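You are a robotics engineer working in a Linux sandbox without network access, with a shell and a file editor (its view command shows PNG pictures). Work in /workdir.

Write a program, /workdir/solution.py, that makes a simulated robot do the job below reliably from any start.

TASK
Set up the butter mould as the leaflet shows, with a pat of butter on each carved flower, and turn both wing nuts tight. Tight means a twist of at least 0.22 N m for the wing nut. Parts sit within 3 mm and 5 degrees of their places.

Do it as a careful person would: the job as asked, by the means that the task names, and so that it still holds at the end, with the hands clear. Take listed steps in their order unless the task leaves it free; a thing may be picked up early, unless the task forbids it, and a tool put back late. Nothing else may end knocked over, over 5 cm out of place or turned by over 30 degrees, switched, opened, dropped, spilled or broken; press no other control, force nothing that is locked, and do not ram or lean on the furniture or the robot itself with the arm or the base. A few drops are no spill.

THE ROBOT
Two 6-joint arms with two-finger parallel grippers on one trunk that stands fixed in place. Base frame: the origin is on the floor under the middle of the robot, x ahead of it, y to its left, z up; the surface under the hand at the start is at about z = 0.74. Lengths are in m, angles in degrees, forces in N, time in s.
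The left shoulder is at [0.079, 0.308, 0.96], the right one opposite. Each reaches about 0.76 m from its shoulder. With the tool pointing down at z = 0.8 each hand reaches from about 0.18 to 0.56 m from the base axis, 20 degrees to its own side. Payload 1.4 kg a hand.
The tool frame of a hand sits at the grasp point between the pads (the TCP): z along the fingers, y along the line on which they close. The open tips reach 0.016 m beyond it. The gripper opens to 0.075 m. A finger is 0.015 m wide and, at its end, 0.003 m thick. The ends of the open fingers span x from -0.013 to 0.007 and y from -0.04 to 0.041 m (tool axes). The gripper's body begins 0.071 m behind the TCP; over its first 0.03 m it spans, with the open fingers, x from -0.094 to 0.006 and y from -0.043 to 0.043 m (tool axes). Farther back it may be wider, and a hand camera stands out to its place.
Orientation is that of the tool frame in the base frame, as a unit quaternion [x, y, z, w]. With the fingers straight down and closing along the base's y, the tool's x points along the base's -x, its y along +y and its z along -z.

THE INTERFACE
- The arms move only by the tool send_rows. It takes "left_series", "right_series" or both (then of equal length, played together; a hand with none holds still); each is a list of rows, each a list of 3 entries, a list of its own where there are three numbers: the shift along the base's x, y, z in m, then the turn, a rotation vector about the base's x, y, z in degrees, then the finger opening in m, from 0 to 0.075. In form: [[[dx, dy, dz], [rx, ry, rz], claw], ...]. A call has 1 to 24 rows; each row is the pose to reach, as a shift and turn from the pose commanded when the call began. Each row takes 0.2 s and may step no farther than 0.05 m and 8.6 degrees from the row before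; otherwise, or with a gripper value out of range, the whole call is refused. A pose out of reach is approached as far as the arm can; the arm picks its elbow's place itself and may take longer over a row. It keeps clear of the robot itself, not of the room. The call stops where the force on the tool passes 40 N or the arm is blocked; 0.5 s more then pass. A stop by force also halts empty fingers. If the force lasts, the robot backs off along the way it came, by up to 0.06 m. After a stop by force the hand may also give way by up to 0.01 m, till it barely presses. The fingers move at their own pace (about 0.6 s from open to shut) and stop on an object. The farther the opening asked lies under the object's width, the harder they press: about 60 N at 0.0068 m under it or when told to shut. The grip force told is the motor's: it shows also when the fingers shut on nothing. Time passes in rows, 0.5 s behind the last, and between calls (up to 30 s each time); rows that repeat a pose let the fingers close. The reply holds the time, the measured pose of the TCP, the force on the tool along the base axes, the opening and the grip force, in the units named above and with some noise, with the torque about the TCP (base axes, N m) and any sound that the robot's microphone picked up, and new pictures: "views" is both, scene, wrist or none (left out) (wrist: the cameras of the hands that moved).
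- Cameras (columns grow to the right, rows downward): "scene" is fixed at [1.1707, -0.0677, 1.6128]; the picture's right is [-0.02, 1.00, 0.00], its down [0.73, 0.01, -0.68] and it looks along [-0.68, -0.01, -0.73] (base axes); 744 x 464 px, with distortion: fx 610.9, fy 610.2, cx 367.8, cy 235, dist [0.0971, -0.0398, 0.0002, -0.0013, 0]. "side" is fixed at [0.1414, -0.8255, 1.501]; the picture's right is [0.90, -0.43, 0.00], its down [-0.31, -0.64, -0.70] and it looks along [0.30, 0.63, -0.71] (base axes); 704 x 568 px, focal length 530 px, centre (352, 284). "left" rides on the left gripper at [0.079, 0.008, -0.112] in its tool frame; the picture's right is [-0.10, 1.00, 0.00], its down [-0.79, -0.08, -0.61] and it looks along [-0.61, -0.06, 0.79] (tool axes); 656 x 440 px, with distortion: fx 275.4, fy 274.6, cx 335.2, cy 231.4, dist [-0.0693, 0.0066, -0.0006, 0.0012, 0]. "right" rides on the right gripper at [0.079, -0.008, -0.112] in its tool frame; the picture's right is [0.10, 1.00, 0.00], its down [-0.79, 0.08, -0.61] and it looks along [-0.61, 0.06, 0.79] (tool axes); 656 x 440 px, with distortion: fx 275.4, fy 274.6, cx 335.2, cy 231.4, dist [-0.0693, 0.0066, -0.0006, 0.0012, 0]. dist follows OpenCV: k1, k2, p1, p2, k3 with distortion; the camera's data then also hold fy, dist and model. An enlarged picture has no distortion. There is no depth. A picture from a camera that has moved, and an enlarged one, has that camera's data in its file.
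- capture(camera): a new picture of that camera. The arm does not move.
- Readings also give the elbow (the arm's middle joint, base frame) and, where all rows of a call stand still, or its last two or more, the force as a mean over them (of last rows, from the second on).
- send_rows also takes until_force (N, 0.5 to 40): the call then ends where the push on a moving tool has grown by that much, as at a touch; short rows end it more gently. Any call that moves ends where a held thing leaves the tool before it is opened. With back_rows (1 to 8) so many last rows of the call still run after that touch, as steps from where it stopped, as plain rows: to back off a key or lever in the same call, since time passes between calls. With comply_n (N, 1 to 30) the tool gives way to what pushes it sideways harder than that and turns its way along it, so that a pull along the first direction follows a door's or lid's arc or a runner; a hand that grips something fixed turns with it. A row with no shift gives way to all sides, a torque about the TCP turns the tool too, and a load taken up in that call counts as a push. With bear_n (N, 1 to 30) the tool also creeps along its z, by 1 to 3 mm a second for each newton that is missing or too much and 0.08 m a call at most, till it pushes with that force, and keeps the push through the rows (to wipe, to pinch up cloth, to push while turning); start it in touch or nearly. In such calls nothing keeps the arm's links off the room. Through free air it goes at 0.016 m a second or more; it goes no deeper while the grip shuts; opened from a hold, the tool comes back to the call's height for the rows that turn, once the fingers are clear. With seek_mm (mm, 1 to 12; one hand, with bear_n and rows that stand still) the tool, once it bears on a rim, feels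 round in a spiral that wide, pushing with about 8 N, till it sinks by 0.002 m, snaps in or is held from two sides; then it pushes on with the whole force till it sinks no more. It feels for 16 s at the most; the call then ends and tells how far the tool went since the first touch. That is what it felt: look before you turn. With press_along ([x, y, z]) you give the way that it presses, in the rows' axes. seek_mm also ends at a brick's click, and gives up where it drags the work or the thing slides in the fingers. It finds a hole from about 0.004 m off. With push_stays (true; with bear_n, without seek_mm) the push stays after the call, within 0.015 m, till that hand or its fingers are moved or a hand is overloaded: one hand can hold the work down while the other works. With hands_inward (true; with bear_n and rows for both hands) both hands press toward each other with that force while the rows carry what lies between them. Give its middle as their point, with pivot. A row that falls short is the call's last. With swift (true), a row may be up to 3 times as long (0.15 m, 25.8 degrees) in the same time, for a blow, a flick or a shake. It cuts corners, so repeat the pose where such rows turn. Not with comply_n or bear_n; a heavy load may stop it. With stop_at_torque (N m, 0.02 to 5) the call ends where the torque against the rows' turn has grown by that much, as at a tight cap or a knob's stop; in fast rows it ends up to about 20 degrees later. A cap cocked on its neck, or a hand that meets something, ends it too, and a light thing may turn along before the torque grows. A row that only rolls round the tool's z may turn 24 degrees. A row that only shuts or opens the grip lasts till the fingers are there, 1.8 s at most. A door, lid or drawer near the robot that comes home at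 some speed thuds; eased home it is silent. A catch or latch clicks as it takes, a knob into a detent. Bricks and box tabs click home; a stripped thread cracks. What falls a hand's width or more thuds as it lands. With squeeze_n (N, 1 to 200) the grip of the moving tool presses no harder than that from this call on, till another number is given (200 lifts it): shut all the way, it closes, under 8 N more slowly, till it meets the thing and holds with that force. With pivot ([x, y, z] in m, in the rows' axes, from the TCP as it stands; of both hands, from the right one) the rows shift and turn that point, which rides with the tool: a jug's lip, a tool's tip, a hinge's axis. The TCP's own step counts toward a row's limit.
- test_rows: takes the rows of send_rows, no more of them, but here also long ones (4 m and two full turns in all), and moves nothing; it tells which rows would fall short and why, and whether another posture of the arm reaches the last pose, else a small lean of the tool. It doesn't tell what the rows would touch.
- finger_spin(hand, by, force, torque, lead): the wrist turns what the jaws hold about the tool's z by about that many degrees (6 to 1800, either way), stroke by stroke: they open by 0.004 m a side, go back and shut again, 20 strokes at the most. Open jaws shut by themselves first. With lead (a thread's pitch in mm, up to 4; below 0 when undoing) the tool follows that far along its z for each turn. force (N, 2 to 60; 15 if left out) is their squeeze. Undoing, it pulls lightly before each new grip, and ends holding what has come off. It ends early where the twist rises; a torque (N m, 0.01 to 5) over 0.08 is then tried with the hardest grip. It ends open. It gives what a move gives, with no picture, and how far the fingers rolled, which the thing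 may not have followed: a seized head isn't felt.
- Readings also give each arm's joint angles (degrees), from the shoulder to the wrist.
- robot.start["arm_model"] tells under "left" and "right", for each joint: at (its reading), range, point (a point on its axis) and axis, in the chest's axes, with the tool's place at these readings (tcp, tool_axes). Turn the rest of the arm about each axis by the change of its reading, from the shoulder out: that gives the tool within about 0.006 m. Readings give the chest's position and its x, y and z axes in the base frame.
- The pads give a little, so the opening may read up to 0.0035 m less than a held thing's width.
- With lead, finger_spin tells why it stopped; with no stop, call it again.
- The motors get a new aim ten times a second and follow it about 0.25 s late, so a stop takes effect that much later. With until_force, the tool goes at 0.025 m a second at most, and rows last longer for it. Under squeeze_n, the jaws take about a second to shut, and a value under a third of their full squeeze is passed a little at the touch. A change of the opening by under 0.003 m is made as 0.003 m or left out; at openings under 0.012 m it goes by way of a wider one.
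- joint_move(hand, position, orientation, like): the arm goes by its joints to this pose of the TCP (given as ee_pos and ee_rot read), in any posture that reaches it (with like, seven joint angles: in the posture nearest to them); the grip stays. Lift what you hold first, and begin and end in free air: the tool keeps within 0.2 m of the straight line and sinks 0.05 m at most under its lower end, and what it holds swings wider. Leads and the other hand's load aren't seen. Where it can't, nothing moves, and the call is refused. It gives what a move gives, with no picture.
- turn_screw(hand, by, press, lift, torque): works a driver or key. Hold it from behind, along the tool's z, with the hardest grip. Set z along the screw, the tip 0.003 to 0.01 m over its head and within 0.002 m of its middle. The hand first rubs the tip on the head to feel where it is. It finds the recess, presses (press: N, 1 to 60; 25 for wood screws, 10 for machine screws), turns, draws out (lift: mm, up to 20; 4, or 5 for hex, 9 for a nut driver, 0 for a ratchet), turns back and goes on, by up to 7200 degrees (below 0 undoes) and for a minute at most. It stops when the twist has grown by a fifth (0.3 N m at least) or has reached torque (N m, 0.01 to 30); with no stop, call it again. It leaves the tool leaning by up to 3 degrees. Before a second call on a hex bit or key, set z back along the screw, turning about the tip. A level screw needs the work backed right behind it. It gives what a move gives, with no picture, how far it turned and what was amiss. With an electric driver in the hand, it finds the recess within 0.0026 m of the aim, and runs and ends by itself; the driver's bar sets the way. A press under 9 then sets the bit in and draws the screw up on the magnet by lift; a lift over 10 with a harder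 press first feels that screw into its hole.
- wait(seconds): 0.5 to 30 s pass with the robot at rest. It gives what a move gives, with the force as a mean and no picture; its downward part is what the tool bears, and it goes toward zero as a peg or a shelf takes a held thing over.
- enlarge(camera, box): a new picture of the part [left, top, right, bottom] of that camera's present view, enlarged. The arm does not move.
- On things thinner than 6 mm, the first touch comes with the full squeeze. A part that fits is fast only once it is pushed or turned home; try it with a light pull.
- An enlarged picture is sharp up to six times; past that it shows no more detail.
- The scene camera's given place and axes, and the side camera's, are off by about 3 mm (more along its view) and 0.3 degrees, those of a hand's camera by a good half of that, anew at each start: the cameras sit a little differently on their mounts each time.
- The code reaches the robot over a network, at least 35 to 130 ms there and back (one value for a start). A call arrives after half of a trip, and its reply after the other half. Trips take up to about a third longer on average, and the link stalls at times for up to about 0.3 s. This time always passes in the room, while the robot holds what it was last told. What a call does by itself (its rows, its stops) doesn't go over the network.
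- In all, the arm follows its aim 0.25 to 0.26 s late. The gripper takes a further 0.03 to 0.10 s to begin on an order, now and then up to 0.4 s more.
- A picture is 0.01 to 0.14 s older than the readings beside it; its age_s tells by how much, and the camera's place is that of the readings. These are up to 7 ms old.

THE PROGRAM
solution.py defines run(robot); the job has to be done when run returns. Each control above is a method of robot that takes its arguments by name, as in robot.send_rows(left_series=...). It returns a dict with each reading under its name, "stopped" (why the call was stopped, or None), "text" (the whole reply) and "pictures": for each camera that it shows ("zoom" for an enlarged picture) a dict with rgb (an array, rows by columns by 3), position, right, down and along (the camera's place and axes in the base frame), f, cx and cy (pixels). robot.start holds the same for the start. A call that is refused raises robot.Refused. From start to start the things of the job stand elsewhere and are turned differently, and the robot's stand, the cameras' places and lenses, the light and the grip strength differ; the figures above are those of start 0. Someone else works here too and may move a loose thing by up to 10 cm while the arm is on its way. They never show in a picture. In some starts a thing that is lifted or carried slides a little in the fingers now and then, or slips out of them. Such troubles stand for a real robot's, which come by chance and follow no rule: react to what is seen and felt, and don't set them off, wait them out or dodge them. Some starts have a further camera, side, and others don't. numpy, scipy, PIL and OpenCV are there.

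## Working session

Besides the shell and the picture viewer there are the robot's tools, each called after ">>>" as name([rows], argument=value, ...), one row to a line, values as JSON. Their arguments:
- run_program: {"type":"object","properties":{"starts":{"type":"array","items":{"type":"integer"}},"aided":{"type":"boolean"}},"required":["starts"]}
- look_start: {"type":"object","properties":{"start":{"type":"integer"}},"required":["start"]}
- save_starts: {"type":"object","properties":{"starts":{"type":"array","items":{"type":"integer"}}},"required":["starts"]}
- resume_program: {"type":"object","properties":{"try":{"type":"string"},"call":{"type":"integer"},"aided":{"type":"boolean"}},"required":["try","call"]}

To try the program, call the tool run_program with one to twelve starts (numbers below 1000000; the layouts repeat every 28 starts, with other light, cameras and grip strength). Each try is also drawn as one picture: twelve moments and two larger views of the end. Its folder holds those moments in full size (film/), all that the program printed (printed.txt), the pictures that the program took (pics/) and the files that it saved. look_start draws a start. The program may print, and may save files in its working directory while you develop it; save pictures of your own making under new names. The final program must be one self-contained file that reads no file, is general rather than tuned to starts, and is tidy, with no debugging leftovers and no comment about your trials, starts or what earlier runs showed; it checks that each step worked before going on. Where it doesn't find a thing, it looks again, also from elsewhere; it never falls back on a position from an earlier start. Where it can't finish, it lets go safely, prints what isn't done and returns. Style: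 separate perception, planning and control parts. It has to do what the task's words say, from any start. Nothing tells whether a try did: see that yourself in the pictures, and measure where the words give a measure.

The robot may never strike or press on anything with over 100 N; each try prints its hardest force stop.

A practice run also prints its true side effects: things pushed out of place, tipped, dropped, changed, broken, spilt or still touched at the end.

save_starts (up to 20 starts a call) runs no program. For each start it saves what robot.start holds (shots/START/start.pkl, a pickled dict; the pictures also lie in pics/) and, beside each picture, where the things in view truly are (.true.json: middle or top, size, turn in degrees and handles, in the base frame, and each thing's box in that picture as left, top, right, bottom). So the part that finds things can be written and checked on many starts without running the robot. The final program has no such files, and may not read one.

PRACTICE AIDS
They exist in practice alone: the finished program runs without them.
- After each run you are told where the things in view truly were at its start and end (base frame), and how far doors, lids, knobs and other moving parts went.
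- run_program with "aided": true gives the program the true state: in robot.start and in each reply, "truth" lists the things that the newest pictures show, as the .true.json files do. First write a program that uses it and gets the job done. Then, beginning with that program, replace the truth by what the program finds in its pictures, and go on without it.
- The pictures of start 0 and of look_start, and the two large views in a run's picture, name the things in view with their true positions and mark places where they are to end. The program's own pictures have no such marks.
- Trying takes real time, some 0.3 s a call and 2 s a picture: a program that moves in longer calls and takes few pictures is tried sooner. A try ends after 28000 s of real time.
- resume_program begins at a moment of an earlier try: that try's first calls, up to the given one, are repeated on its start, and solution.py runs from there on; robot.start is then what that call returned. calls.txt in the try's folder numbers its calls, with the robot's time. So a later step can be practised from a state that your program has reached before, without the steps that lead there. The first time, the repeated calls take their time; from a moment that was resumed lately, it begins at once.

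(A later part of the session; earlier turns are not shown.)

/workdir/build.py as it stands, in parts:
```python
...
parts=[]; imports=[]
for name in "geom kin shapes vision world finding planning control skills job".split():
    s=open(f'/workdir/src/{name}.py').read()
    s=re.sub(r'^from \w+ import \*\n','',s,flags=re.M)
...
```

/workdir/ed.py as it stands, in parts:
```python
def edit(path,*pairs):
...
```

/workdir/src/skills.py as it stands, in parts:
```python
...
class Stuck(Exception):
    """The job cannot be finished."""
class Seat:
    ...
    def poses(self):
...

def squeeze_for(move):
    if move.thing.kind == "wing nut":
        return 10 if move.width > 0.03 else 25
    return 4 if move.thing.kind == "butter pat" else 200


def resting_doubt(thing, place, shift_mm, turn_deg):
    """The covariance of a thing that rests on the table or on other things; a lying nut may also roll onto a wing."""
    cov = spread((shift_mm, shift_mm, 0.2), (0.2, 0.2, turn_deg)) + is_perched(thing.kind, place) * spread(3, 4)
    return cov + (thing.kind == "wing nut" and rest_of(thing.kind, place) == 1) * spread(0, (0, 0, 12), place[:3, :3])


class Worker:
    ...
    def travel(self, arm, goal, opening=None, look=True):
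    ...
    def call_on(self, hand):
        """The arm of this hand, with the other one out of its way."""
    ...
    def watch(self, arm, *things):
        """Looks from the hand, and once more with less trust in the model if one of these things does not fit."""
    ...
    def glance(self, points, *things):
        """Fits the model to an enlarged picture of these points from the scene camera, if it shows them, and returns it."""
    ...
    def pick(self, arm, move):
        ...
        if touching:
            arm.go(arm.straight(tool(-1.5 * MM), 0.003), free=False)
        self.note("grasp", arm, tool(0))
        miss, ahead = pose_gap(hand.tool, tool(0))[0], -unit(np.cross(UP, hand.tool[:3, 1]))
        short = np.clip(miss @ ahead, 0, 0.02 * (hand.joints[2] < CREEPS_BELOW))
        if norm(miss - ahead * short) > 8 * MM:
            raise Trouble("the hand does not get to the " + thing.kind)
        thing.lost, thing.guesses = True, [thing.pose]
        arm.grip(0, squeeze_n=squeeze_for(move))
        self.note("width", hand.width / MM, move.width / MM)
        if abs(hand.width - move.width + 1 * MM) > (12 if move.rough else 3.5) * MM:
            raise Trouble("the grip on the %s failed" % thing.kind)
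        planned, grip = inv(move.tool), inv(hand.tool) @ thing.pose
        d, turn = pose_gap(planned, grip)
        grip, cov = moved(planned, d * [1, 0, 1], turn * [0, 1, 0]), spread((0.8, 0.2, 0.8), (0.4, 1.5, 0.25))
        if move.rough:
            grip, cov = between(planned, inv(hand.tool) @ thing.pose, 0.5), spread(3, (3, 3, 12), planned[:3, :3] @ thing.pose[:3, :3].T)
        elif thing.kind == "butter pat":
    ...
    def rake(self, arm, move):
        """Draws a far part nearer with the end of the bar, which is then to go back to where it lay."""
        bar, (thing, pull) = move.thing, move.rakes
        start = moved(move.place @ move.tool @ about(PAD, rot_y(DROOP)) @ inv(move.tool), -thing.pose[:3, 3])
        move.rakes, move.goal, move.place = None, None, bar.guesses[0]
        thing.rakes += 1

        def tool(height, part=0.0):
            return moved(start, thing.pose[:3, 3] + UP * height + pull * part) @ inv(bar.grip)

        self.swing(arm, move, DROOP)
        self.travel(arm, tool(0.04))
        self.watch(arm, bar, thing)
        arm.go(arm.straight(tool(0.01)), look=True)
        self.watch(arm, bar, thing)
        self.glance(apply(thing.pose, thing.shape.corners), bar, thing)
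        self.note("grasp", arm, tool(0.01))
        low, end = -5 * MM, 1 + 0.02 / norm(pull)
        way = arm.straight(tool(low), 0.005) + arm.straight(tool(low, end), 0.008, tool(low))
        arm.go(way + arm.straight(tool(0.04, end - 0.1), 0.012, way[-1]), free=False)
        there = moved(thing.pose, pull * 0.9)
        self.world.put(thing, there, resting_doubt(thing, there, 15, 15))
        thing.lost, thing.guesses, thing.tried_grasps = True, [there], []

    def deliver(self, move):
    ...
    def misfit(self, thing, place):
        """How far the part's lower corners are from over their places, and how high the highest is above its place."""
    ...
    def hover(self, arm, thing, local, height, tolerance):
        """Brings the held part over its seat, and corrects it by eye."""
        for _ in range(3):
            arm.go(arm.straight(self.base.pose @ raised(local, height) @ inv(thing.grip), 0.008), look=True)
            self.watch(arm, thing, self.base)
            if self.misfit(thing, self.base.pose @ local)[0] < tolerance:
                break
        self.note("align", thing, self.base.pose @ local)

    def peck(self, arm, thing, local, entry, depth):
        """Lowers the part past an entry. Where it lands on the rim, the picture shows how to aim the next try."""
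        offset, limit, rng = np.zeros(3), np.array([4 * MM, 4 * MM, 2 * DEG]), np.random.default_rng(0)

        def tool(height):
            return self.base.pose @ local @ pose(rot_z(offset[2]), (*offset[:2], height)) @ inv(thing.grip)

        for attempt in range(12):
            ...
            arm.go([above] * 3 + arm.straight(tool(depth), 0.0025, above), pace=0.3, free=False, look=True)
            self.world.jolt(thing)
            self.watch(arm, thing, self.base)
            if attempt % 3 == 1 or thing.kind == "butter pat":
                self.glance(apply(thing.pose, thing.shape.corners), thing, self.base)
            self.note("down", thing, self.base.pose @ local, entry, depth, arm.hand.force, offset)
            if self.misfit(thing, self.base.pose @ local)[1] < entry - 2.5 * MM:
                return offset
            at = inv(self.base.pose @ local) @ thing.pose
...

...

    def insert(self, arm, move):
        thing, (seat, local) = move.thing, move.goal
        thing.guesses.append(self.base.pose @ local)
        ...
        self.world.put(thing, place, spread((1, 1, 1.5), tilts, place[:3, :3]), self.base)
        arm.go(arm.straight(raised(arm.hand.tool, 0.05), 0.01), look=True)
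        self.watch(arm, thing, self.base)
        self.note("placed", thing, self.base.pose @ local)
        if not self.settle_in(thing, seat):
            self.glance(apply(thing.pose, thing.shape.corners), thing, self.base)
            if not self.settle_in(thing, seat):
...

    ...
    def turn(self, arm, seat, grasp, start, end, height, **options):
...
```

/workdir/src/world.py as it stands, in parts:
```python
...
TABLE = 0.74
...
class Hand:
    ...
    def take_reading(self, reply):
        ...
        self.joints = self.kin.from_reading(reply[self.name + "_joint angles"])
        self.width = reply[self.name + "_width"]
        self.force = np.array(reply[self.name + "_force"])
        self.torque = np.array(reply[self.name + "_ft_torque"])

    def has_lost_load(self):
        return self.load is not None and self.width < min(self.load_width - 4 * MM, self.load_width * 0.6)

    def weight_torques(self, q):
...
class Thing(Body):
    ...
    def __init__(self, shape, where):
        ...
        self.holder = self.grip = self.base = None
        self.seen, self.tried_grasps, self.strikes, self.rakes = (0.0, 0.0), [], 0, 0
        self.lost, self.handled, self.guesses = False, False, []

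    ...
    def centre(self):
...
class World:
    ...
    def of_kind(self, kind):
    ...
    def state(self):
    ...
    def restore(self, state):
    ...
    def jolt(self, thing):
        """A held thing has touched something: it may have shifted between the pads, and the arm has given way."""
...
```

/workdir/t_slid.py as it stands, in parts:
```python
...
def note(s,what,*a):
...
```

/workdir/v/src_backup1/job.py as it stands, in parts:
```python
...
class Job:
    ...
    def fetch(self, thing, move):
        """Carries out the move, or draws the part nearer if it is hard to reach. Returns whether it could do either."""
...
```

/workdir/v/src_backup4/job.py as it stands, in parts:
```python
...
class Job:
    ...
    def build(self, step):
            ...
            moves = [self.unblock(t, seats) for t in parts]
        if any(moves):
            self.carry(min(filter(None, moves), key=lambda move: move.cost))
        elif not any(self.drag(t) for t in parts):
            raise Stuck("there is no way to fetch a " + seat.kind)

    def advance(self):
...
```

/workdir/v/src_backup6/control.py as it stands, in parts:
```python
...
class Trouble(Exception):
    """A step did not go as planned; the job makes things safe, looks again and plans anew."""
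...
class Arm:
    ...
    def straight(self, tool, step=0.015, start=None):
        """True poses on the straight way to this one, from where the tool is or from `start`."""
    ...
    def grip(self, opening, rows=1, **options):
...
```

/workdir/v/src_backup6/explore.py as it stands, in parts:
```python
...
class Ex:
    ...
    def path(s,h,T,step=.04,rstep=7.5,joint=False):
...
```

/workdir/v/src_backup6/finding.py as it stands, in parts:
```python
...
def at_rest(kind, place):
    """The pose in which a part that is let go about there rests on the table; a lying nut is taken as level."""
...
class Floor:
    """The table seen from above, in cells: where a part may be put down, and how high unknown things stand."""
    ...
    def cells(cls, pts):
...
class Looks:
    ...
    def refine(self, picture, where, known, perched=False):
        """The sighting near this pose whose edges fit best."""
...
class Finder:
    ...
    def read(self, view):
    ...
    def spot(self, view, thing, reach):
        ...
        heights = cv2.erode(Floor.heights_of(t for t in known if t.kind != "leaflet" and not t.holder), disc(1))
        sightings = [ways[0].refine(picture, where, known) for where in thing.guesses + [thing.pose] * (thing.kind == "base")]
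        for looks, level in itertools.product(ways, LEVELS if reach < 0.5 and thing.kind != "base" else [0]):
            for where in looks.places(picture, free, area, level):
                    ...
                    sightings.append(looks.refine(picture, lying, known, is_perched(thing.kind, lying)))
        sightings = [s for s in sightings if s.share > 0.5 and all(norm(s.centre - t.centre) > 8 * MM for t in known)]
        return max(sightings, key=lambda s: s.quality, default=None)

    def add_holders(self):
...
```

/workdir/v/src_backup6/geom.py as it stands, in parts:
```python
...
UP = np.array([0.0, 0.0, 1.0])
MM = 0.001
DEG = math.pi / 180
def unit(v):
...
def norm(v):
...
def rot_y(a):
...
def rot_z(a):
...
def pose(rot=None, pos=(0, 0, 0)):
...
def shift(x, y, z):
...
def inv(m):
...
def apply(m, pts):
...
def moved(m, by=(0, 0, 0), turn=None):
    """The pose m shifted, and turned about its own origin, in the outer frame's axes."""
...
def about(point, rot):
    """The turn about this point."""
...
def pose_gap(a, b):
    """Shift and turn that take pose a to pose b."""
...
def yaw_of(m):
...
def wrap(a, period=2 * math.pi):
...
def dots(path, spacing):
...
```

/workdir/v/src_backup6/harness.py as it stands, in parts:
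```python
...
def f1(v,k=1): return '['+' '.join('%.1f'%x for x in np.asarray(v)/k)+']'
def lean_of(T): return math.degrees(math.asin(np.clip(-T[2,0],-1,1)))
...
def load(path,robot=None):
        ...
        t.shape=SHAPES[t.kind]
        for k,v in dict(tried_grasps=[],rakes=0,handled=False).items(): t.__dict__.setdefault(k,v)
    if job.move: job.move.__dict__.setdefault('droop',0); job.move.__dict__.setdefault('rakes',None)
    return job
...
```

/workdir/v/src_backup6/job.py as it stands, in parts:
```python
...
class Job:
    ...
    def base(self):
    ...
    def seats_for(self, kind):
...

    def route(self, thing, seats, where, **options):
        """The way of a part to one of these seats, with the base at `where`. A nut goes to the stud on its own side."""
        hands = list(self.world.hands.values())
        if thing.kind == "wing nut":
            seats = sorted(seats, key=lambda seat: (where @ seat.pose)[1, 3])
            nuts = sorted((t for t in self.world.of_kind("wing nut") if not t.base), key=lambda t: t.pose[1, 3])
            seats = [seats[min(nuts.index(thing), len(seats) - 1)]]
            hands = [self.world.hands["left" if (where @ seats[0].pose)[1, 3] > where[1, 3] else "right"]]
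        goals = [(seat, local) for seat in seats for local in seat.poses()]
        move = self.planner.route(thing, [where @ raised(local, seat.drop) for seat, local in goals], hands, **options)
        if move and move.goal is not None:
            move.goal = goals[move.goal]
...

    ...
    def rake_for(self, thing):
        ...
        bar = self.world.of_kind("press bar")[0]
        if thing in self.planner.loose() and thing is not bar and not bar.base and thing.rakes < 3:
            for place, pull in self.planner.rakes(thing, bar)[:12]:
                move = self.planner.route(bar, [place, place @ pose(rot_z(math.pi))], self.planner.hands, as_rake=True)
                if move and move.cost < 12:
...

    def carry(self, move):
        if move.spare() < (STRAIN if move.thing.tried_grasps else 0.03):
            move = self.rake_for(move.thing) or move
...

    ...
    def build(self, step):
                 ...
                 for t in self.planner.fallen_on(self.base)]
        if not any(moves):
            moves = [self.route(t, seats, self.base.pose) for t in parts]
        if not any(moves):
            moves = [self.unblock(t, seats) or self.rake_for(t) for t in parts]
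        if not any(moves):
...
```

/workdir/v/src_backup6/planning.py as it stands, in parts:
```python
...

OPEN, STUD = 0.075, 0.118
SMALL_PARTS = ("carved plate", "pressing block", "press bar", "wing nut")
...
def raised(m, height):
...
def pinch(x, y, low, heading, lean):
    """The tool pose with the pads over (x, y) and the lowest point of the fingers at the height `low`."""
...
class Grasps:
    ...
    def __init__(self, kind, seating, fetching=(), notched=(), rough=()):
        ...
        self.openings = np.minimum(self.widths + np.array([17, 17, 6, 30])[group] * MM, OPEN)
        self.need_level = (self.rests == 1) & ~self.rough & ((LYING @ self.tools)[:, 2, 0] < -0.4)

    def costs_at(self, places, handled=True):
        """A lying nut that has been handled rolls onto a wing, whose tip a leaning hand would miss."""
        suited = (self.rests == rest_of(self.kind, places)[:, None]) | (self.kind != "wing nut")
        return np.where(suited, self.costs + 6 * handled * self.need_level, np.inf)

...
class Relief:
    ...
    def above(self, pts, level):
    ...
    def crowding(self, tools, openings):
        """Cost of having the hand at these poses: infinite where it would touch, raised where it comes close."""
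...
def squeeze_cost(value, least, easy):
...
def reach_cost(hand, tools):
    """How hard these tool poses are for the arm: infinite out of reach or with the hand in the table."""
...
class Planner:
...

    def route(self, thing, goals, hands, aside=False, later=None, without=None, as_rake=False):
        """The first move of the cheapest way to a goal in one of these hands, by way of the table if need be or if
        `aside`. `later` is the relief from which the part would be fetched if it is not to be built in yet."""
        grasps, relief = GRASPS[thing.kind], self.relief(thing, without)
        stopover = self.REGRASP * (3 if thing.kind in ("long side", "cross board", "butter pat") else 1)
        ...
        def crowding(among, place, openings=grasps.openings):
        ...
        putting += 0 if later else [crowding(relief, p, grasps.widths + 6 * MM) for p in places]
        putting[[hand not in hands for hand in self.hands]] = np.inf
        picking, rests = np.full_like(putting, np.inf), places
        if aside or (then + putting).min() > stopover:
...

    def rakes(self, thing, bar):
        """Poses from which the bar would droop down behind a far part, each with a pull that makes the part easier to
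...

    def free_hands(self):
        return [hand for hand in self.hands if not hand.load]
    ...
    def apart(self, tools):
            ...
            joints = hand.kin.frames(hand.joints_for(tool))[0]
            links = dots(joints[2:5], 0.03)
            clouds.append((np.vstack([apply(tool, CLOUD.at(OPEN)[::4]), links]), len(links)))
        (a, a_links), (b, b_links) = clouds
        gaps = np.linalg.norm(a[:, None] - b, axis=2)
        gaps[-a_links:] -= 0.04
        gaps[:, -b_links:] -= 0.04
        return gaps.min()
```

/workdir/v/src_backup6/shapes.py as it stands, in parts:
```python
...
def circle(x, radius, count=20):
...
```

View /tmp/a.png

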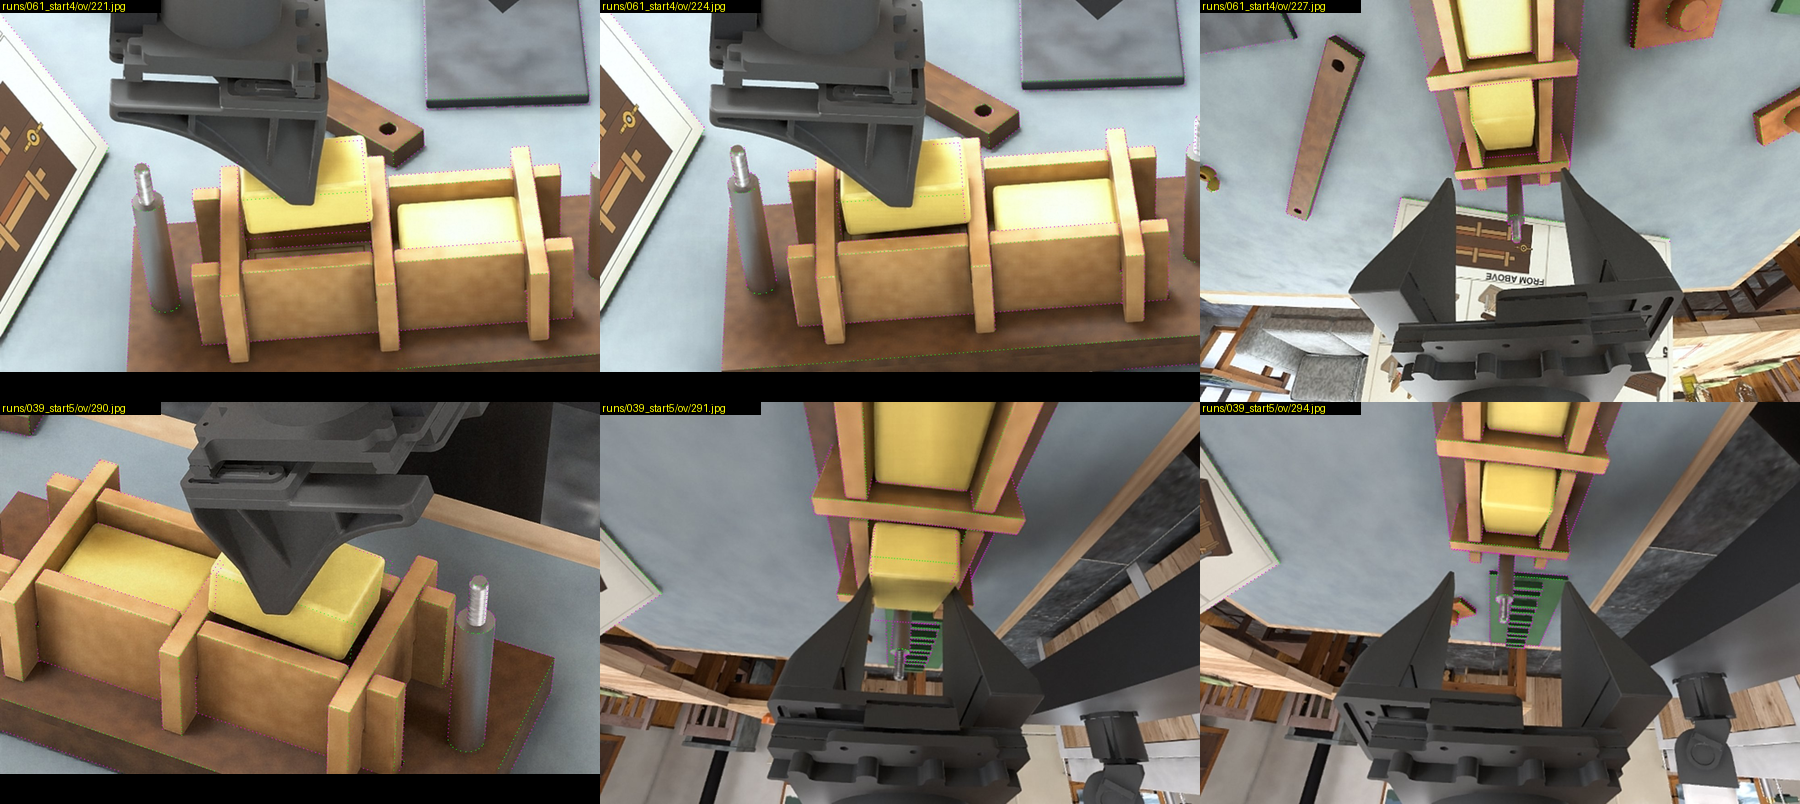

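```bash
cd /workdir; cp -r src v/src_backup7; cat ed.py; cat > /tmp/e1.py <<'EOF'
import sys; sys.path.insert(0,'/workdir')
from ed import edit
edit('world',
 ('''        self.width = reply[self.name + "_width"]
''','''        self.width, self.squeeze = reply[self.name + "_width"], reply[self.name + "_grasp_force"]
'''),
 ('''        return self.load is not None and self.width < min(self.load_width - 4 * MM, self.load_width * 0.6)
''','''        if self.load is not None and self.load.kind == "butter pat":
            return self.squeeze < 1.0
        return self.load is not None and self.width < min(self.load_width - 4 * MM, self.load_width * 0.6)
'''),
 ("self.seen, self.tried_grasps, self.strikes, self.rakes = (0.0, 0.0), [], 0, 0","self.seen, self.tried_grasps, self.strikes, self.shoves = (0.0, 0.0), [], 0, 0"))
edit('finding',
 ('''        sightings = [ways[0].refine(picture, where, known) for where in thing.guesses + [thing.pose] * (thing.kind == "base")]
''','''        expected = [ways[0].refine(picture, where, known) for where in thing.guesses + [thing.pose] * (thing.kind == "base")]
        sightings = []
'''),
 ('''        sightings = [s for s in sightings if s.share > 0.5 and all(norm(s.centre - t.centre) > 8 * MM for t in known)]
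        return max(sightings, key=lambda s: s.quality, default=None)
''','''        sightings = [s for s in expected if s.share > 0.25] + [s for s in sightings if s.share > 0.5]
        sightings = [s for s in sightings if all(norm(s.centre - t.centre) > 8 * MM for t in known)]
        return max(sightings, key=lambda s: s.quality * min(s.share + 0.5, 1), default=None)
'''))
edit('planning',
 ('''        self.need_level = (self.rests == 1) & ~self.rough & ((LYING @ self.tools)[:, 2, 0] < -0.4)
''','''        lean = -(LYING @ self.tools)[:, 2, 0]
        self.if_rolled = ((self.rests == 1) & ~self.rough) * (6 * (lean > 0.4) + 16 * np.clip(-0.25 - lean, 0, None))
'''),
 ("self.costs + 6 * handled * self.need_level","self.costs + handled * self.if_rolled"),
 ('''    def route(self, thing, goals, hands, aside=False, later=None, without=None, as_rake=False):
        """The first move of the cheapest way to a goal in one of these hands, by way of the table if need be or if
        `aside`. `later` is the relief from which the part would be fetched if it is not to be built in yet."""
''','''    def route(self, thing, goals, extra=0, aside=False, later=None, without=None, as_rake=False):
        """The first move of the cheapest way to a goal, by way of the table if need be or if `aside`. `extra` is a cost
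        for each hand and goal; `later` is the relief from which the part would be fetched if it is not yet its turn."""
'''),
 ('''        putting[[hand not in hands for hand in self.hands]] = np.inf
''','''        putting += np.asarray(extra)[..., None]
'''),
 (('    def rakes(self, thing, bar):','    def free_hands(self):'),'''    def shoves(self, thing, headings, lengths):
        """Pushes over free table that make a part easier to fetch. Each is a heading, the shifts on the way, the cost
        of the place where it ends, and the cost of a grasp there."""
        def hardship(push):
            place, grasps = moved(at_rest(thing.kind, thing.pose), push), GRASPS[thing.kind]
            costs = grasps.costs_at(place[None])[0] + relief.crowding(place @ grasps.tools, grasps.openings)
            return min((costs + reach_cost(hand, place @ grasps.tools)).min() for hand in self.hands)

        relief, outline = self.relief(thing), apply(thing.pose, thing.shape.rim)
        room, lasting, as_it_lies = relief.room(), relief.room(self.reserved), hardship(np.zeros(3))
        for heading, length in itertools.product(headings, lengths):
            way = np.linspace(0, length, 9)[:, None, None] * rot_z(heading)[:, 0]
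            gaps = np.minimum(room[Floor.cells(outline + way)], 0.012)
            if gaps.min() >= gaps[0].min() - 2 * MM and (gaps == 0).mean(1).max() <= (gaps[0] == 0).mean() + 0.05:
                after = hardship(way[-1, 0])
                if after <= as_it_lies - 1:
                    yield heading, way, squeeze_cost(lasting[Floor.cells(outline + way[-1])].min(), 0.012, 0.05), after

    def rakes(self, thing, bar):
        """Poses from which the bar would droop down behind a far part, each with its pull; best first."""
        relief, outline, found = self.relief(thing), apply(thing.pose, thing.shape.rim), []
        inward = math.atan2(*min((hand.kin.foot - thing.centre for hand in self.hands), key=norm)[1::-1])
        level = outline[:, 2].max() - 9 * MM
        for heading, way, cost, after in self.shoves(thing, inward + np.arange(-40, 41, 10) * DEG, (0.07, 0.1, 0.13)):
            ahead = -rot_z(heading)[:, 0]
            behind = ((outline - thing.centre) @ ahead + (outline[:, 2] - level) / math.tan(RAKE_SLOPE)).max() + 0.012
            tip = thing.centre + ahead * behind
            place = pose(rot_z(heading + math.pi) @ rot_y(RAKE_SLOPE), (*tip[:2], level)) @ shift(-bar.shape.size[0] / 2, 0, 0)
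            cost += ((heading - inward) / (30 * DEG)) ** 2 + (wrap(heading - yaw_of(thing.pose), math.pi / 2) / 0.4) ** 2
            cost += ((0.12 - norm(way[-1])) / 0.05) ** 2 + min(after, 12)
            if cost < np.inf and relief.above(apply(place, bar.shape.rim) + way, 1).min() > 0:
                found.append((cost, place @ about(RAKE_HOLD, rot_y(-DROOP)), way[-1, 0]))
        return [row[1:] for row in sorted(found, key=lambda row: row[0])]

    def nudge(self, thing):
        """The hand, tool pose and push with which the fingertips free a part that is hard to grasp, or None."""
        around, all_things, outline = self.relief(thing), self.relief(), apply(thing.pose, thing.shape.rim)
        turns = np.mgrid[-180:180:30, -20:41:20].reshape(2, -1).T * DEG
        upright = np.array([pinch(0, 0, outline[:, 2].min() + 2 * MM, *turn) for turn in turns])
        openings, best = np.full(len(turns), POKING), (np.inf, None)
        for heading, way, cost, after in self.shoves(thing, np.arange(0, 360, 20) * DEG, (0.03, 0.05, 0.08)):
            ahead = rot_z(heading)[:, 0]
            behind = thing.centre + ahead * (((outline - thing.centre) @ ahead).min() - 0.018)
            tools = upright + shift(*behind[:2], 0) - np.eye(4)
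            costs = min(cost, 4) + after + 30 * norm(way[-1]) + all_things.crowding(tools, openings) + turns[:, 1] ** 2
            for part in (0.3, 0.6, 1):
                ends = tools + shift(*(way[-1, 0] + ahead * 0.01) * part) - np.eye(4)
                costs += around.crowding(ends, openings) / 3 + np.cos(turns[:, 0] - heading) ** 2 / -3
            for hand in self.hands:
                total = costs + np.maximum(reach_cost(hand, tools), reach_cost(hand, ends))
                best = min(best, (total.min(), (hand, tools[total.argmin()], way[-1, 0])), key=lambda row: row[0])
        return best[1]

    def free_hands(self):'''),
 ("OPEN, STUD = 0.075, 0.118","OPEN, POKING, STUD = 0.075, 0.013, 0.118"),
 ('''            links = dots(joints[2:5], 0.03)
''','''            links = dots(joints[1:4], 0.03)
'''),
 ('''        gaps[-a_links:] -= 0.04
        gaps[:, -b_links:] -= 0.04
''','''        gaps[-a_links:] -= 0.072
        gaps[:-a_links, -b_links:] -= 0.072
        gaps[-a_links:, -b_links:] -= 0.025
'''))
edit('skills',
 (('def squeeze_for(move):','def resting_doubt'),'''def grip_for(move):
    """The opening to ask for, and the squeeze. The fingers stop short of where they would dent a pat."""
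    if move.thing.kind == "butter pat":
        return move.width * 0.94, 4
    return 0, 200 if move.thing.kind != "wing nut" else 10 if move.width > 0.03 else 25


def resting_doubt'''),
 ('''        arm.grip(0, squeeze_n=squeeze_for(move))
''','''        opening, squeeze = grip_for(move)
        arm.grip(opening, squeeze_n=squeeze)
'''),
 ("        thing.rakes += 1\n",""),
 ('''        there = moved(thing.pose, pull * 0.9)
        self.world.put(thing, there, resting_doubt(thing, there, 15, 15))
        thing.lost, thing.guesses, thing.tried_grasps = True, [there], []
''','''        self.take_as_shoved(thing, pull * 0.9)

    def take_as_shoved(self, thing, push):
        there = moved(thing.pose, push)
        self.world.put(thing, there, resting_doubt(thing, there, 15, 15))
        thing.lost, thing.guesses, thing.tried_grasps = True, [there], []

    def nudge(self, thing, hand, tool, push):
        """Pushes a part clear of its neighbours with the fingertips."""
        arm, start = self.call_on(hand), moved(tool, -thing.pose[:3, 3])
        self.travel(arm, raised(tool, 0.06), POKING)
        self.watch(arm, thing)
        arm.go(arm.straight(moved(start, thing.pose[:3, 3] + UP * 0.025)), look=True)
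        self.watch(arm, thing)
        start = moved(start, thing.pose[:3, 3])
        end = moved(start, push + unit(push) * 0.01)
        self.take_as_shoved(thing, push)
        arm.go(arm.straight(start, 0.006) + arm.straight(end, 0.005, start) + arm.straight(raised(end, 0.05), 0.01, end), free=False)
'''),
 ('''        move.rakes, move.goal, move.place = None, None, bar.guesses[0]
''','''        move.rakes, move.goal, move.place = None, None, bar.guesses[0]
        thing.shoves += 1
'''),
 ('''        self.watch(arm, thing, self.base)
        self.hover(arm, thing, local, seat.entries[0] + 0.009, 4 * MM)
        self.glance(apply(thing.pose, thing.shape.corners), thing, self.base)
''','''        self.world.jolt(thing)
        self.watch(arm, thing, self.base)
        self.check_grip(move)
        self.hover(arm, thing, local, seat.entries[0] + 0.009, 4 * MM)
        self.glance(apply(thing.pose, thing.shape.corners), thing, self.base)
        self.check_grip(move)
'''),
 ('''            self.watch(arm, thing, self.base)
            self.note("down", thing, self.base.pose @ local, 0, 0, arm.hand.force, offset)
        if self.misfit(thing, self.base.pose @ local)[1] > seat.drop + 0.012:
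''','''            self.watch(arm, thing, self.base)
            if seat.drop:
                self.glance(apply(thing.pose, thing.shape.corners), thing, self.base)
            self.note("down", thing, self.base.pose @ local, 0, 0, arm.hand.force, offset)
        if self.misfit(thing, self.base.pose @ local)[1] > max(seat.drop + 0.009, 0.012):
'''),
 ('''        arm.go(arm.straight(raised(arm.hand.tool, 0.05), 0.01), look=True)
        self.watch(arm, thing, self.base)
        self.note("placed"''','''        arm.go(arm.straight(raised(arm.hand.tool, 0.05), 0.01), look=True)
        if seat.drop:
            self.tap_down(arm, thing, place)
        self.watch(arm, thing, self.base)
        self.note("placed"'''),
 ('''    def insert(self, arm, move):
''','''    def check_grip(self, move):
        """A part that has swung round between the pads is to be put down and taken anew."""
        if abs(pose_gap(inv(move.tool), move.thing.grip)[1][1]) > 15 * DEG:
            move.tries += 1
            raise Trouble("the %s has turned in the fingers" % move.thing.kind)

    def tap_down(self, arm, thing, place):
        """Pushes a dropped pat level with the fingertips, unless the scene camera shows that it is."""
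        state, thing.seen = self.world.state(), (0.0, 0.0)
        self.glance(apply(place, thing.shape.corners), thing, self.base)
        self.note("tap", thing.seen, self.misfit(thing, place))
        if thing.seen[0] < 0.62 or thing.seen[1] < 10 or self.misfit(thing, place)[1] > 4 * MM:
            self.world.restore(state)
            tip = min(apply(arm.hand.tool, CLOUD.at(0.0)), key=lambda point: point[2])
            low = moved(arm.hand.tool, apply(place, UP * (thing.shape.size[2] + 4 * MM)) - tip)
            high = raised(low, 0.045)
            arm.go(arm.straight(high) + [high] * 3, POKING)
            arm.go(arm.straight(low, 0.004) + arm.straight(high, 0.015, low), free=False, look=True)

    def insert(self, arm, move):
'''))
edit('job',
 (('    def route(self, thing, seats, where, **options):','        if move and move.goal is not None:'),'''    def route(self, thing, seats, where, **options):
        """The way of a part to one of these seats, with the base at `where`. A nut best goes to the stud on its own
        side, in the hand of that side."""
        goals, extra = [(seat, local) for seat in seats for local in seat.poses()], 0
        if thing.kind == "wing nut":
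            sides = np.sign([(where @ local)[1, 3] - where[1, 3] for _, local in goals])
            nuts = [t.pose[1, 3] for t in self.world.of_kind("wing nut") if not t.base]
            extra = [3 * (sides * hand.kin.foot[1] < 0) + 3 * (sides * (thing.pose[1, 3] - np.mean(nuts)) < 0)
                     for hand in self.planner.hands]
        move = self.planner.route(thing, [where @ raised(local, seat.drop) for seat, local in goals], extra, **options)
        if move and move.goal is not None:'''),
 ("and not bar.base and thing.rakes < 3:","and not bar.base and thing.shoves < 3:"),
 ("place @ pose(rot_z(math.pi))], self.planner.hands, as_rake=True)","place @ pose(rot_z(math.pi))], as_rake=True)"),
 ('''        if not any(moves):
            raise Stuck("there is no way to fetch a " + seat.kind)
        self.carry(min(filter(None, moves), key=lambda move: move.cost))
''','''        if any(moves):
            self.carry(min(filter(None, moves), key=lambda move: move.cost))
        elif not any(self.nudge(t) for t in parts):
            raise Stuck("there is no way to fetch a " + seat.kind)
'''),
 ('''    def carry(self, move):
''','''    def nudge(self, thing):
        """Pushes a part to where it is easier to grasp. Returns whether there was a way to."""
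        plan = thing.shoves < 5 and self.planner.nudge(thing)
        if plan:
            thing.shoves += 1
            self.worker.nudge(thing, *plan)
        return bool(plan)

    def carry(self, move):
'''))
edit('harness',("dict(tried_grasps=[],rakes=0,handled=False)","dict(tried_grasps=[],shoves=0,handled=False)"),
 ("    if job.move: job.move.__dict__","    for h in job.world.hands.values(): h.__dict__.setdefault('squeeze',4)\n    if job.move: job.move.__dict__"))
EOF
python /tmp/e1.py; sed -i 's/in(.functools.,.itertools.,.math.)/in("contextlib","functools","itertools","math")/' build.py; grep -n "contextlib" build.py src/geom.py; cd src; python -c "import harness"; tail -12 ../runs/061_start19/log.txt | cut -c1-200; tail -8 ../runs/061_start4/log.txt | cut -c1-200
```

```text
def edit(path,*pairs):
    path='/workdir/src/'+path+'.py'; s=open(path).read()
    for a,b in pairs:
        if isinstance(a,tuple):
            i=s.index(a[0]); j=s.index(a[1],i) if a[1] else len(s); s=s[:i]+b+s[j:]
        else:
            assert s.count(a)==1,(path,a,s.count(a)); s=s.replace(a,b)
    open(path,'w').write(s)
build.py:12:std=sorted(i for i in set(imports) if i.split()[1] in("contextlib","functools","itertools","math"))
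src/geom.py:1:import contextlib
[411 1066s] twist 0.1
[412 1068s] twist 0.27
[413 1069s] twist 0.21
[414 1070s] twist 0.25
[415 1072s] twist 0.34
[416 1073s] twist 0.34
[417 1074s] twist 0.43
[418 1075s] twist 0.49
CK 421 2483s real 238s cpu
CK 421 2484s real 238s cpu
STUCK there is no way to fetch a wing nut
Not done: wing nut
[404 1040s] twist 0.42
[405 1041s] twist 0.43
[406 1043s] twist 0.47
[407 1044s] twist 0.57
CK 410 2477s real 201s cpu
CK 410 2478s real 202s cpu
STUCK there is no way to fetch a wing nut
Not done: wing nutTraceback (most recent call last):
  File "<string>", line 1, in <module>
    import harness
  File "/workdir/src/harness.py", line 4, in <module>
    from job import *
  File "/workdir/src/job.py", line 33
    if move and move.goal is not None:        if move and move.goal is not None:
                                              ^^
SyntaxError: invalid syntax
```

```bash
cd /workdir/src; python - <<'EOF'
import re
for f,a in (('job','        if move and move.goal is not None:'),('planning','    def free_hands(self):'),('skills','def resting_doubt')):
    s=open(f+'.py').read(); assert s.count(a+a)==1,(f,a); open(f+'.py','w').write(s.replace(a+a,a))
EOF
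python -c "import harness"; cat ../t_map2.py; cat > ../t_stuck.py <<'EOF'
import sys; sys.path.insert(0,'/workdir/src')
from harness import *
import t_map2
for r,ck in (('061_start4',410),('061_start19',421)):
    job=load(f'runs/{r}/ck/{ck}.pkl'); P=job.planner; w=job.world
    t=[t for t in w.of_kind('wing nut') if not t.base][0]
    t0=time.time(); m=job.route(t,job.seats_for('wing nut'),job.base.pose)
    print(r,f1(t.pose[:3,3],MM),m and (m.cost,m.hand.name,m.place[:3,3],m.goal), time.time()-t0)
    t0=time.time(); n=P.nudge(t); print(n and (n[0].name,f1(n[1][:3,3],MM),lean_of(n[1]),yaw_of(n[1])/DEG,f1(n[2],MM)),time.time()-t0)
    if r.endswith('19'):
        hand,tool,push=n
        fig=np.zeros((600,600,3),np.uint8); c=t.centre[:2]
        def px(p): return np.round(((p[...,:2]-c)*[-1,-1])[...,::-1]*2500+300).astype(int)
        for u in w.things:
            for _,pts in u.shape.solids: cv2.polylines(fig,[cv2.convexHull(px(apply(u.pose,pts)))],True,(200,200,200))
        for T,col in ((tool,(0,255,0)),(moved(tool,push+unit(push)*.01),(0,0,255))):
            q=apply(T,CLOUD.at(POKING)); 
            for p in px(q[q[:,2]<TABLE+.03]): cv2.circle(fig,tuple(p.tolist()),1,col)
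        cv2.imwrite('/tmp/a.png',fig)
EOF
cd ..; python t_stuck.py
```

```text
import sys; sys.path.insert(0,'/workdir/src')
from harness import *
def plan_map(w,P,path='/tmp/a.png',extra=()):
    im=np.full((800,1500,3),40,np.uint8)
    def px(p): p=np.atleast_2d(p); return np.column_stack([(0.75-p[:,1])*1000,(0.85-p[:,0])*1000]).astype(np.int32)
    u=cv2.resize(P.floor.usable.astype(np.uint8),None,fx=2,fy=2,interpolation=0)  # rows x from -0.1, cols y from -0.9
    u=u[150:950,150:1650][::-1,::-1]; im[u>0]=(70,70,70)
    for t in w.things:
        for _,c in t.shape.solids: cv2.fillConvexPoly(im,cv2.convexHull(px(apply(t.pose,c))),tuple(int(x) for x in (80+(apply(t.pose,c)[:,2].max()-TABLE)*1500,150,200)))
        cv2.putText(im,t.kind[:7],tuple(px(t.centre)[0].tolist()),0,.45,(255,255,255),1)
    for h in P.hands:
        cv2.circle(im,tuple(px(h.kin.foot)[0].tolist()),8,(0,255,0),-1)
    for pts in extra: cv2.polylines(im,[cv2.convexHull(px(pts))],True,(0,0,255))
    cv2.imwrite(path,cv2.resize(im,None,fx=.7,fy=.7,interpolation=cv2.INTER_AREA))
061_start4 [484.9 -197.0 739.3] (np.float64(6.151849688063975), 'right', array([0.4, 0. , 0.7]), None) 0.8185920715332031
None 0.2299518585205078
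061_start19 [343.2 299.5 754.0] None 0.6669621467590332
('left', '[343.3 343.9 758.3]', 7.016709298534876e-15, -90.00000000000001, '[8.7 -49.2 0.0]') 0.553015947341919
```

View /tmp/a.png

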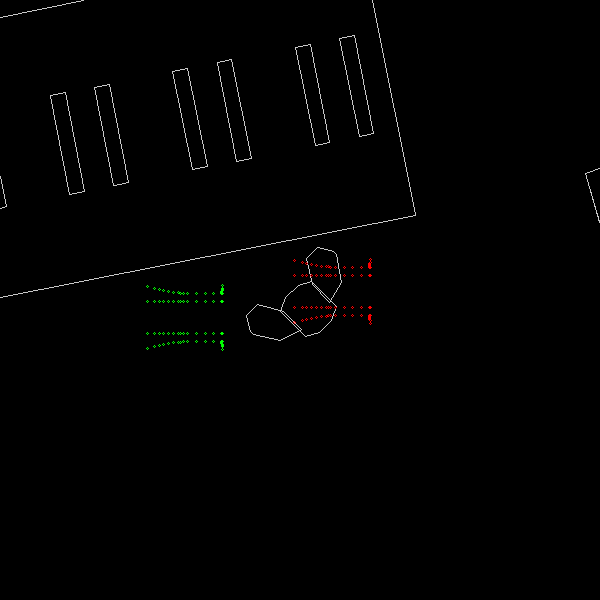

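```bash
cd /workdir; cat t_plan.py | head -50; ls shots | xargs; ls shots/0 | xargs
```

```text
import sys; sys.path.insert(0,'/workdir/src')
from harness import *
from lay import truth
class Fake:
    def __init__(s,w,P): s.world,s.planner,s.base=w,P,w.of_kind('base')[0]
    def note(s,*a): pass
    def call_on(s,h): pass
    def settle_in(s,*a): return False
    def pick(s,a,m): pass
    def deliver(s,m):
        t=m.thing
        if m.rakes:
            u,pull=m.rakes; u.rakes+=1; print('RAKE',u.kind[:2],m.hand.name[0],'c%.1f picklean %d along %d spare %.0f/%.0f pull'%(m.cost,lean_of(t.pose@m.tool),abs(m.tool[0,3])/MM,m.spare()/MM,m.hand.kin.solve(m.place@m.tool)[1]/MM),f1(pull[:2],MM),end=' '); u.pose=moved(u.pose,pull*.85); return
        if not m.goal: print('~%s%s%s%s(%d,%.1f)'%(t.kind[:2],m.hand.name[0],'_'*int(rest_of(t.kind,m.place)),'!'*int(m.rough),lean_of(stance(t)@m.tool),reach_cost(m.hand,stance(t)@m.tool)),end=' '); t.pose=at_rest(t.kind,m.place); t.handled=True; return
        seat,local=m.goal; t.pose=s.base.pose@local; t.base=s.base; seat.thing=t; seat.done=True
        print('%s%s%d:%.1f'%(t.kind[:2],m.hand.name[0].upper(),lean_of(m.place@m.tool),m.cost),end=' ') if m.cost>.6 else print('.',end='')
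    def move_base(s,site):
        t0=time.time(); cb=s.planner.carry_base(s.base,site); print('BASE',f1(site[:2,3],MM),round(yaw_of(site)/DEG),cb and (round(float(cb[2]),3),'gap %.0f'%(1000*min(s.planner.apart({h:between(*e,p) for h,e in cb[0].items()}) for p in(0,.25,.5,.75,1))),'%.0fs'%(time.time()-t0)),end=' '); s.base.pose=cb[1] if cb else site
for a in sys.argv[1:]:
    if a[0]=='w': w,fl=pickle.load(open(f'v/{a}.pkl','rb')); [setattr(t,'lost',False) for t in w.things]
    else: s=int(a); st=pickle.load(open(f'shots/{s}/start.pkl','rb')); w=World(st); fl=add_truth(w,truth(s))
    t0=time.time(); P=Planner(w); P.floor=fl
    job=Job(Fake(w,P)); print(a,end=' ')
    try:
        for k in range(40):
            if not job.advance(): break
        else: print('LOOP',end=' ')
    except Stuck as e: print('FAIL',e,end=' ')
    print('%.0fs'%(time.time()-t0),flush=True)
    from t_map2 import plan_map; plan_map(w,P,'/tmp/m%s.png'%a)
0 1 10 11 12 13 14 15 16 17 18 19 2 3 4 5 6 7 8 9
pics start.pkl
```

```bash
cd /workdir; sed -i 's/u.rakes+=1/u.shoves+=1/' t_plan.py; sed -i 's/    def pick(s,a,m): pass/    def pick(s,a,m): pass\n    def nudge(s,t,h,tool,push): print("NUDGE",t.kind[:2],end=" "); t.pose=moved(t.pose,push)/' t_plan.py; (python t_plan.py 0 1 2 3 4 5 6 7 8 9 > /tmp/p1.txt 2>&1 &  python t_plan.py 10 11 12 13 14 15 16 17 18 19 > /tmp/p2.txt 2>&1; wait); cat /tmp/p1.txt /tmp/p2.txt | cut -c1-330
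```

```text
0 ~prl(20,0.0) ~prr(9,0.0) ~cal!(54,0.2) ~wir_!(35,8.4) ~wir(-9,0.2) ~wir_(29,7.9) ~wir(-9,0.0) BASE [320.0 -30.0] -90 (0.073, 'gap 102', '0s') ..............9s
1 ~wir_!(47,0.0) ~wir(40,0.0) ~cal!(48,0.2) ~wir(-9,0.0) BASE [380.0 90.0] -80 (0.023, 'gap 125', '0s') caR29:1.2 caL40:2.8 .....buL40:0.8 .....~wir(0,0.0) ~wil(20,0.1) .11s
2 ~prr(9,0.0) ~cal!(48,0.0) ~wil(-19,0.0) ~wil(40,0.0) BASE [305.0 15.0] 90 (0.0, 'gap 80', '0s') .............~wil(40,0.0) .7s
3 ~wir(-9,0.0) ~wil(40,0.2) BASE [365.0 -15.0] -80 (0.0, 'gap 90', '0s') .caL20:0.8 ....crL29:1.0 ....prR0:0.9 ..3s
4 ~prl(20,0.0) ~wil_!(-11,0.0) ~wil(-9,0.0) BASE [440.0 15.0] -90 (0.051, 'gap 65', '2s') .~car(40,0.0) .....~crl(9,0.0) ..buR20:0.7 ....~wil(-19,0.0) .10s
5 ~wir(40,0.0) ~wir_(-19,0.0) ~wir(-9,0.0) BASE [350.0 45.0] 90 (0.0, 'gap 99', '0s') ...........prL29:1.5 .~wir(40,0.0) wiL0:9.6 5s
6 ~prr(9,0.0) ~wil(-9,0.0) ~wil(29,0.0) BASE [350.0 75.0] -90 (0.0, 'gap 101', '0s') caR29:1.1 ~cal(40,0.2) ............wiL0:14.4 7s
7 ~prl(9,0.0) ~prr(9,0.0) ~wil(-9,0.0) ~wir(-19,0.0) ~wil(20,0.0) BASE [350.0 -60.0] -90 (0.0, 'gap 102', '0s') .~cal(39,0.0) .....crL40:1.5 ...prR40:0.7 ...5s
8 ~prr(20,0.0) ~wir(-9,0.1) ~wir_(40,0.0) ~wir(-9,0.0) BASE [365.0 15.0] 90 (0.047, 'gap 90', '0s') caL20:1.0 ~car(40,0.0) ............~wir(40,0.0) wiL0:15.3 7s
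9 RAKE wi r c3.7 picklean 29 along 120 spare 286/67 pull [-86.7 -96.8] ~wir(40,0.0) ~wil(-19,0.0) BASE [395.0 0.0] -90 (0.0, 'gap 91', '0s') ..........prL40:0.9 ...4s
10 ~wil(-19,0.0) ~wir(-9,0.1) ~car!(54,0.1) BASE [365.0 30.0] -100 (0.0, 'gap 96', '0s') ..............5s
11 ~wil_(15,0.0) ~wir(48,0.0) ~cal!(48,13.1) ~wil(-9,0.2) BASE [410.0 15.0] -80 (0.0, 'gap 100', '0s') .caL20:1.7 ........prR40:0.8 ..~wir(0,0.0) ~wil(40,0.2) .11s
12 ~prr(-19,0.1) ~wir(-9,0.0) ~wil(-29,0.0) BASE [425.0 15.0] 70 (0.0, 'gap 105', '0s') .~car(40,0.0) .loL-9:0.7 .....buR40:2.5 .prL40:0.8 ..wiL0:0.6 6s
13 ~prr(20,0.0) ~wir_(15,0.0) ~wil_(15,0.0) ~wil(-9,0.0) ~wir(-9,0.2) BASE [440.0 15.0] -90 (0.0, 'gap 107', '0s') caR40:1.7 RAKE ca l c11.9 picklean 40 along 121 spare 36/94 pull [-65.2 -25.5] caL29:2.4 ........prR40:1.0 ...6s
14 ~wir(-9,0.2) ~wir_(40,0.0) ~wir(-9,0.0) BASE [350.0 -45.0] -90 (0.0, 'gap 102', '0s') .caL20:1.2 ........prR40:1.2 ..~wir(40,0.0) ~wil(40,0.2) .9s
15 ~prr(9,0.0) ~wil(40,0.0) ~wir(40,0.1) RAKE ca l c4.5 picklean 53 along 122 spare 220/67 pull [-118.0 54.7] BASE [380.0 15.0] 100 (0.0, 'gap 73', '3s') .caL47:2.6 ............9s
16 ~wir(-9,0.0) ~wir(-19,0.0) BASE [380.0 -60.0] -90 (0.0, 'gap 91', '0s') ......crL40:1.4 ...~prr(40,0.2) RAKE pr r c4.7 picklean 53 along 122 spare 51/69 pull [-127.8 -23.8] prR40:1.0 prR29:1.1 .~wir(40,0.0) .11s
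17 ~wir_(15,0.0) ~wil(40,0.0) ~wil(20,0.0) ~wir(-9,0.0) BASE [410.0 15.0] 90 (0.023, 'gap 91', '1s') ~cal!(41,0.0) ~cal(29,0.0) caL40:1.5 ~prr(20,0.0) RAKE ca r c5.1 picklean 47 along 122 spare 307/73 pull [-128.4 -20.6] caR40:2.1 ............10s
18 ~prr(29,0.0) ~wil(40,0.0) RAKE ca l c4.4 picklean 53 along 122 spare 195/81 pull [-129.9 5.6] ~wir_(48,7.8) ~wir(-9,0.0) BASE [425.0 45.0] -80 (0.0, 'gap 103', '0s') caR29:1.1 RAKE ca l c4.0 picklean 29 along 120 spare 122/81 pull [-70.0 0.8] ~cal!(27,0.0) caL20:1.2 ....crL29:0.9 buR29:1.6 ..prR49:1.2 ..wiR0:0.6 7s
19 ~wil_(-9,0.0) ~wil(-9,0.0) ~wil_(-19,0.0) ~wil(-9,0.0) BASE [380.0 30.0] 110 (0.0, 'gap 91', '1s') caL40:1.6 ~car(40,0.0) .......buR20:1.3 ....~wil(0,0.0) .9s
```

```bash
cd /workdir; sed 's/^        t=m.thing$/        t=m.thing\n        if t.kind=="wing nut": print("\\n  ",m.hand.name,round(m.cost,1),f1(t.pose[:3,3],MM),rest_of(t.kind,t.pose),"->",f1(m.place[:3,3],MM),round(m.spare()\/MM),round(m.hand.kin.solve(m.place@m.tool)[1]\/MM))/' t_plan.py > /tmp/t_plan2.py; cp /tmp/t_plan2.py ./t_plan2.py; python t_plan2.py 5 6 8 | cut -c1-200
```

```text
5 
   right 3.3 [475.9 -116.1 749.0] 1 -> [280.0 -460.0 741.9] 224 216
~wir(40,0.0) 
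   right 10.8 [237.4 37.2 749.0] 1 -> [500.0 -180.0 749.0] 169 76
~wir_(-19,0.0) 
   right 6.5 [500.0 -180.0 749.0] 1 -> [480.0 -460.0 743.9] 60 229
~wir(-9,0.0) BASE [350.0 45.0] 90 (0.0, 'gap 99', '0s') ...........prL29:1.5 
   right 0.0 [280.0 -460.0 740.0] 0 -> [350.0 -73.0 858.0] 219 137
.
   right 13.4 [480.0 -460.0 740.0] 0 -> [520.0 80.0 740.0] 143 58
~wir(40,0.0) 
   left 9.6 [520.0 80.0 740.0] 0 -> [350.0 163.0 858.0] 26 178
wiL0:9.6 7s
6 ~prr(9,0.0) 
   left 4.3 [279.4 41.5 749.0] 1 -> [300.0 -300.0 743.9] 153 59
~wil(-9,0.0) 
   left 8.7 [344.6 143.6 749.0] 1 -> [280.0 -140.0 743.9] 262 87
~wil(29,0.0) BASE [350.0 75.0] -90 (0.0, 'gap 101', '0s') caR29:1.1 ~cal(40,0.2) ...........
   right 0.0 [300.0 -300.0 740.0] 0 -> [350.0 -43.0 858.0] 252 122
.
   left 14.4 [280.0 -140.0 740.0] 0 -> [350.0 193.0 858.0] 3 172
wiL0:14.4 9s
8 ~prr(20,0.0) 
   right 7.3 [393.1 -49.3 749.0] 1 -> [480.0 -440.0 743.9] 54 260
~wir(-9,0.1) 
   right 10.5 [579.5 -102.2 749.0] 1 -> [380.0 -460.0 749.0] 85 219
~wir_(40,0.0) 
   right 3.1 [380.0 -460.0 749.0] 1 -> [380.0 -460.0 743.9] 122 252
~wir(-9,0.0) BASE [365.0 15.0] 90 (0.047, 'gap 90', '0s') caL20:1.0 ~car(40,0.0) ...........
   right 0.0 [380.0 -460.0 740.0] 0 -> [365.0 -103.0 858.0] 140 139
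.
   right 19.1 [480.0 -440.0 740.0] 0 -> [540.0 60.0 740.0] 95 53
~wir(40,0.0) 
   left 15.3 [540.0 60.0 740.0] 0 -> [365.0 133.0 858.0] -1 151
wiL0:15.3 10s
```

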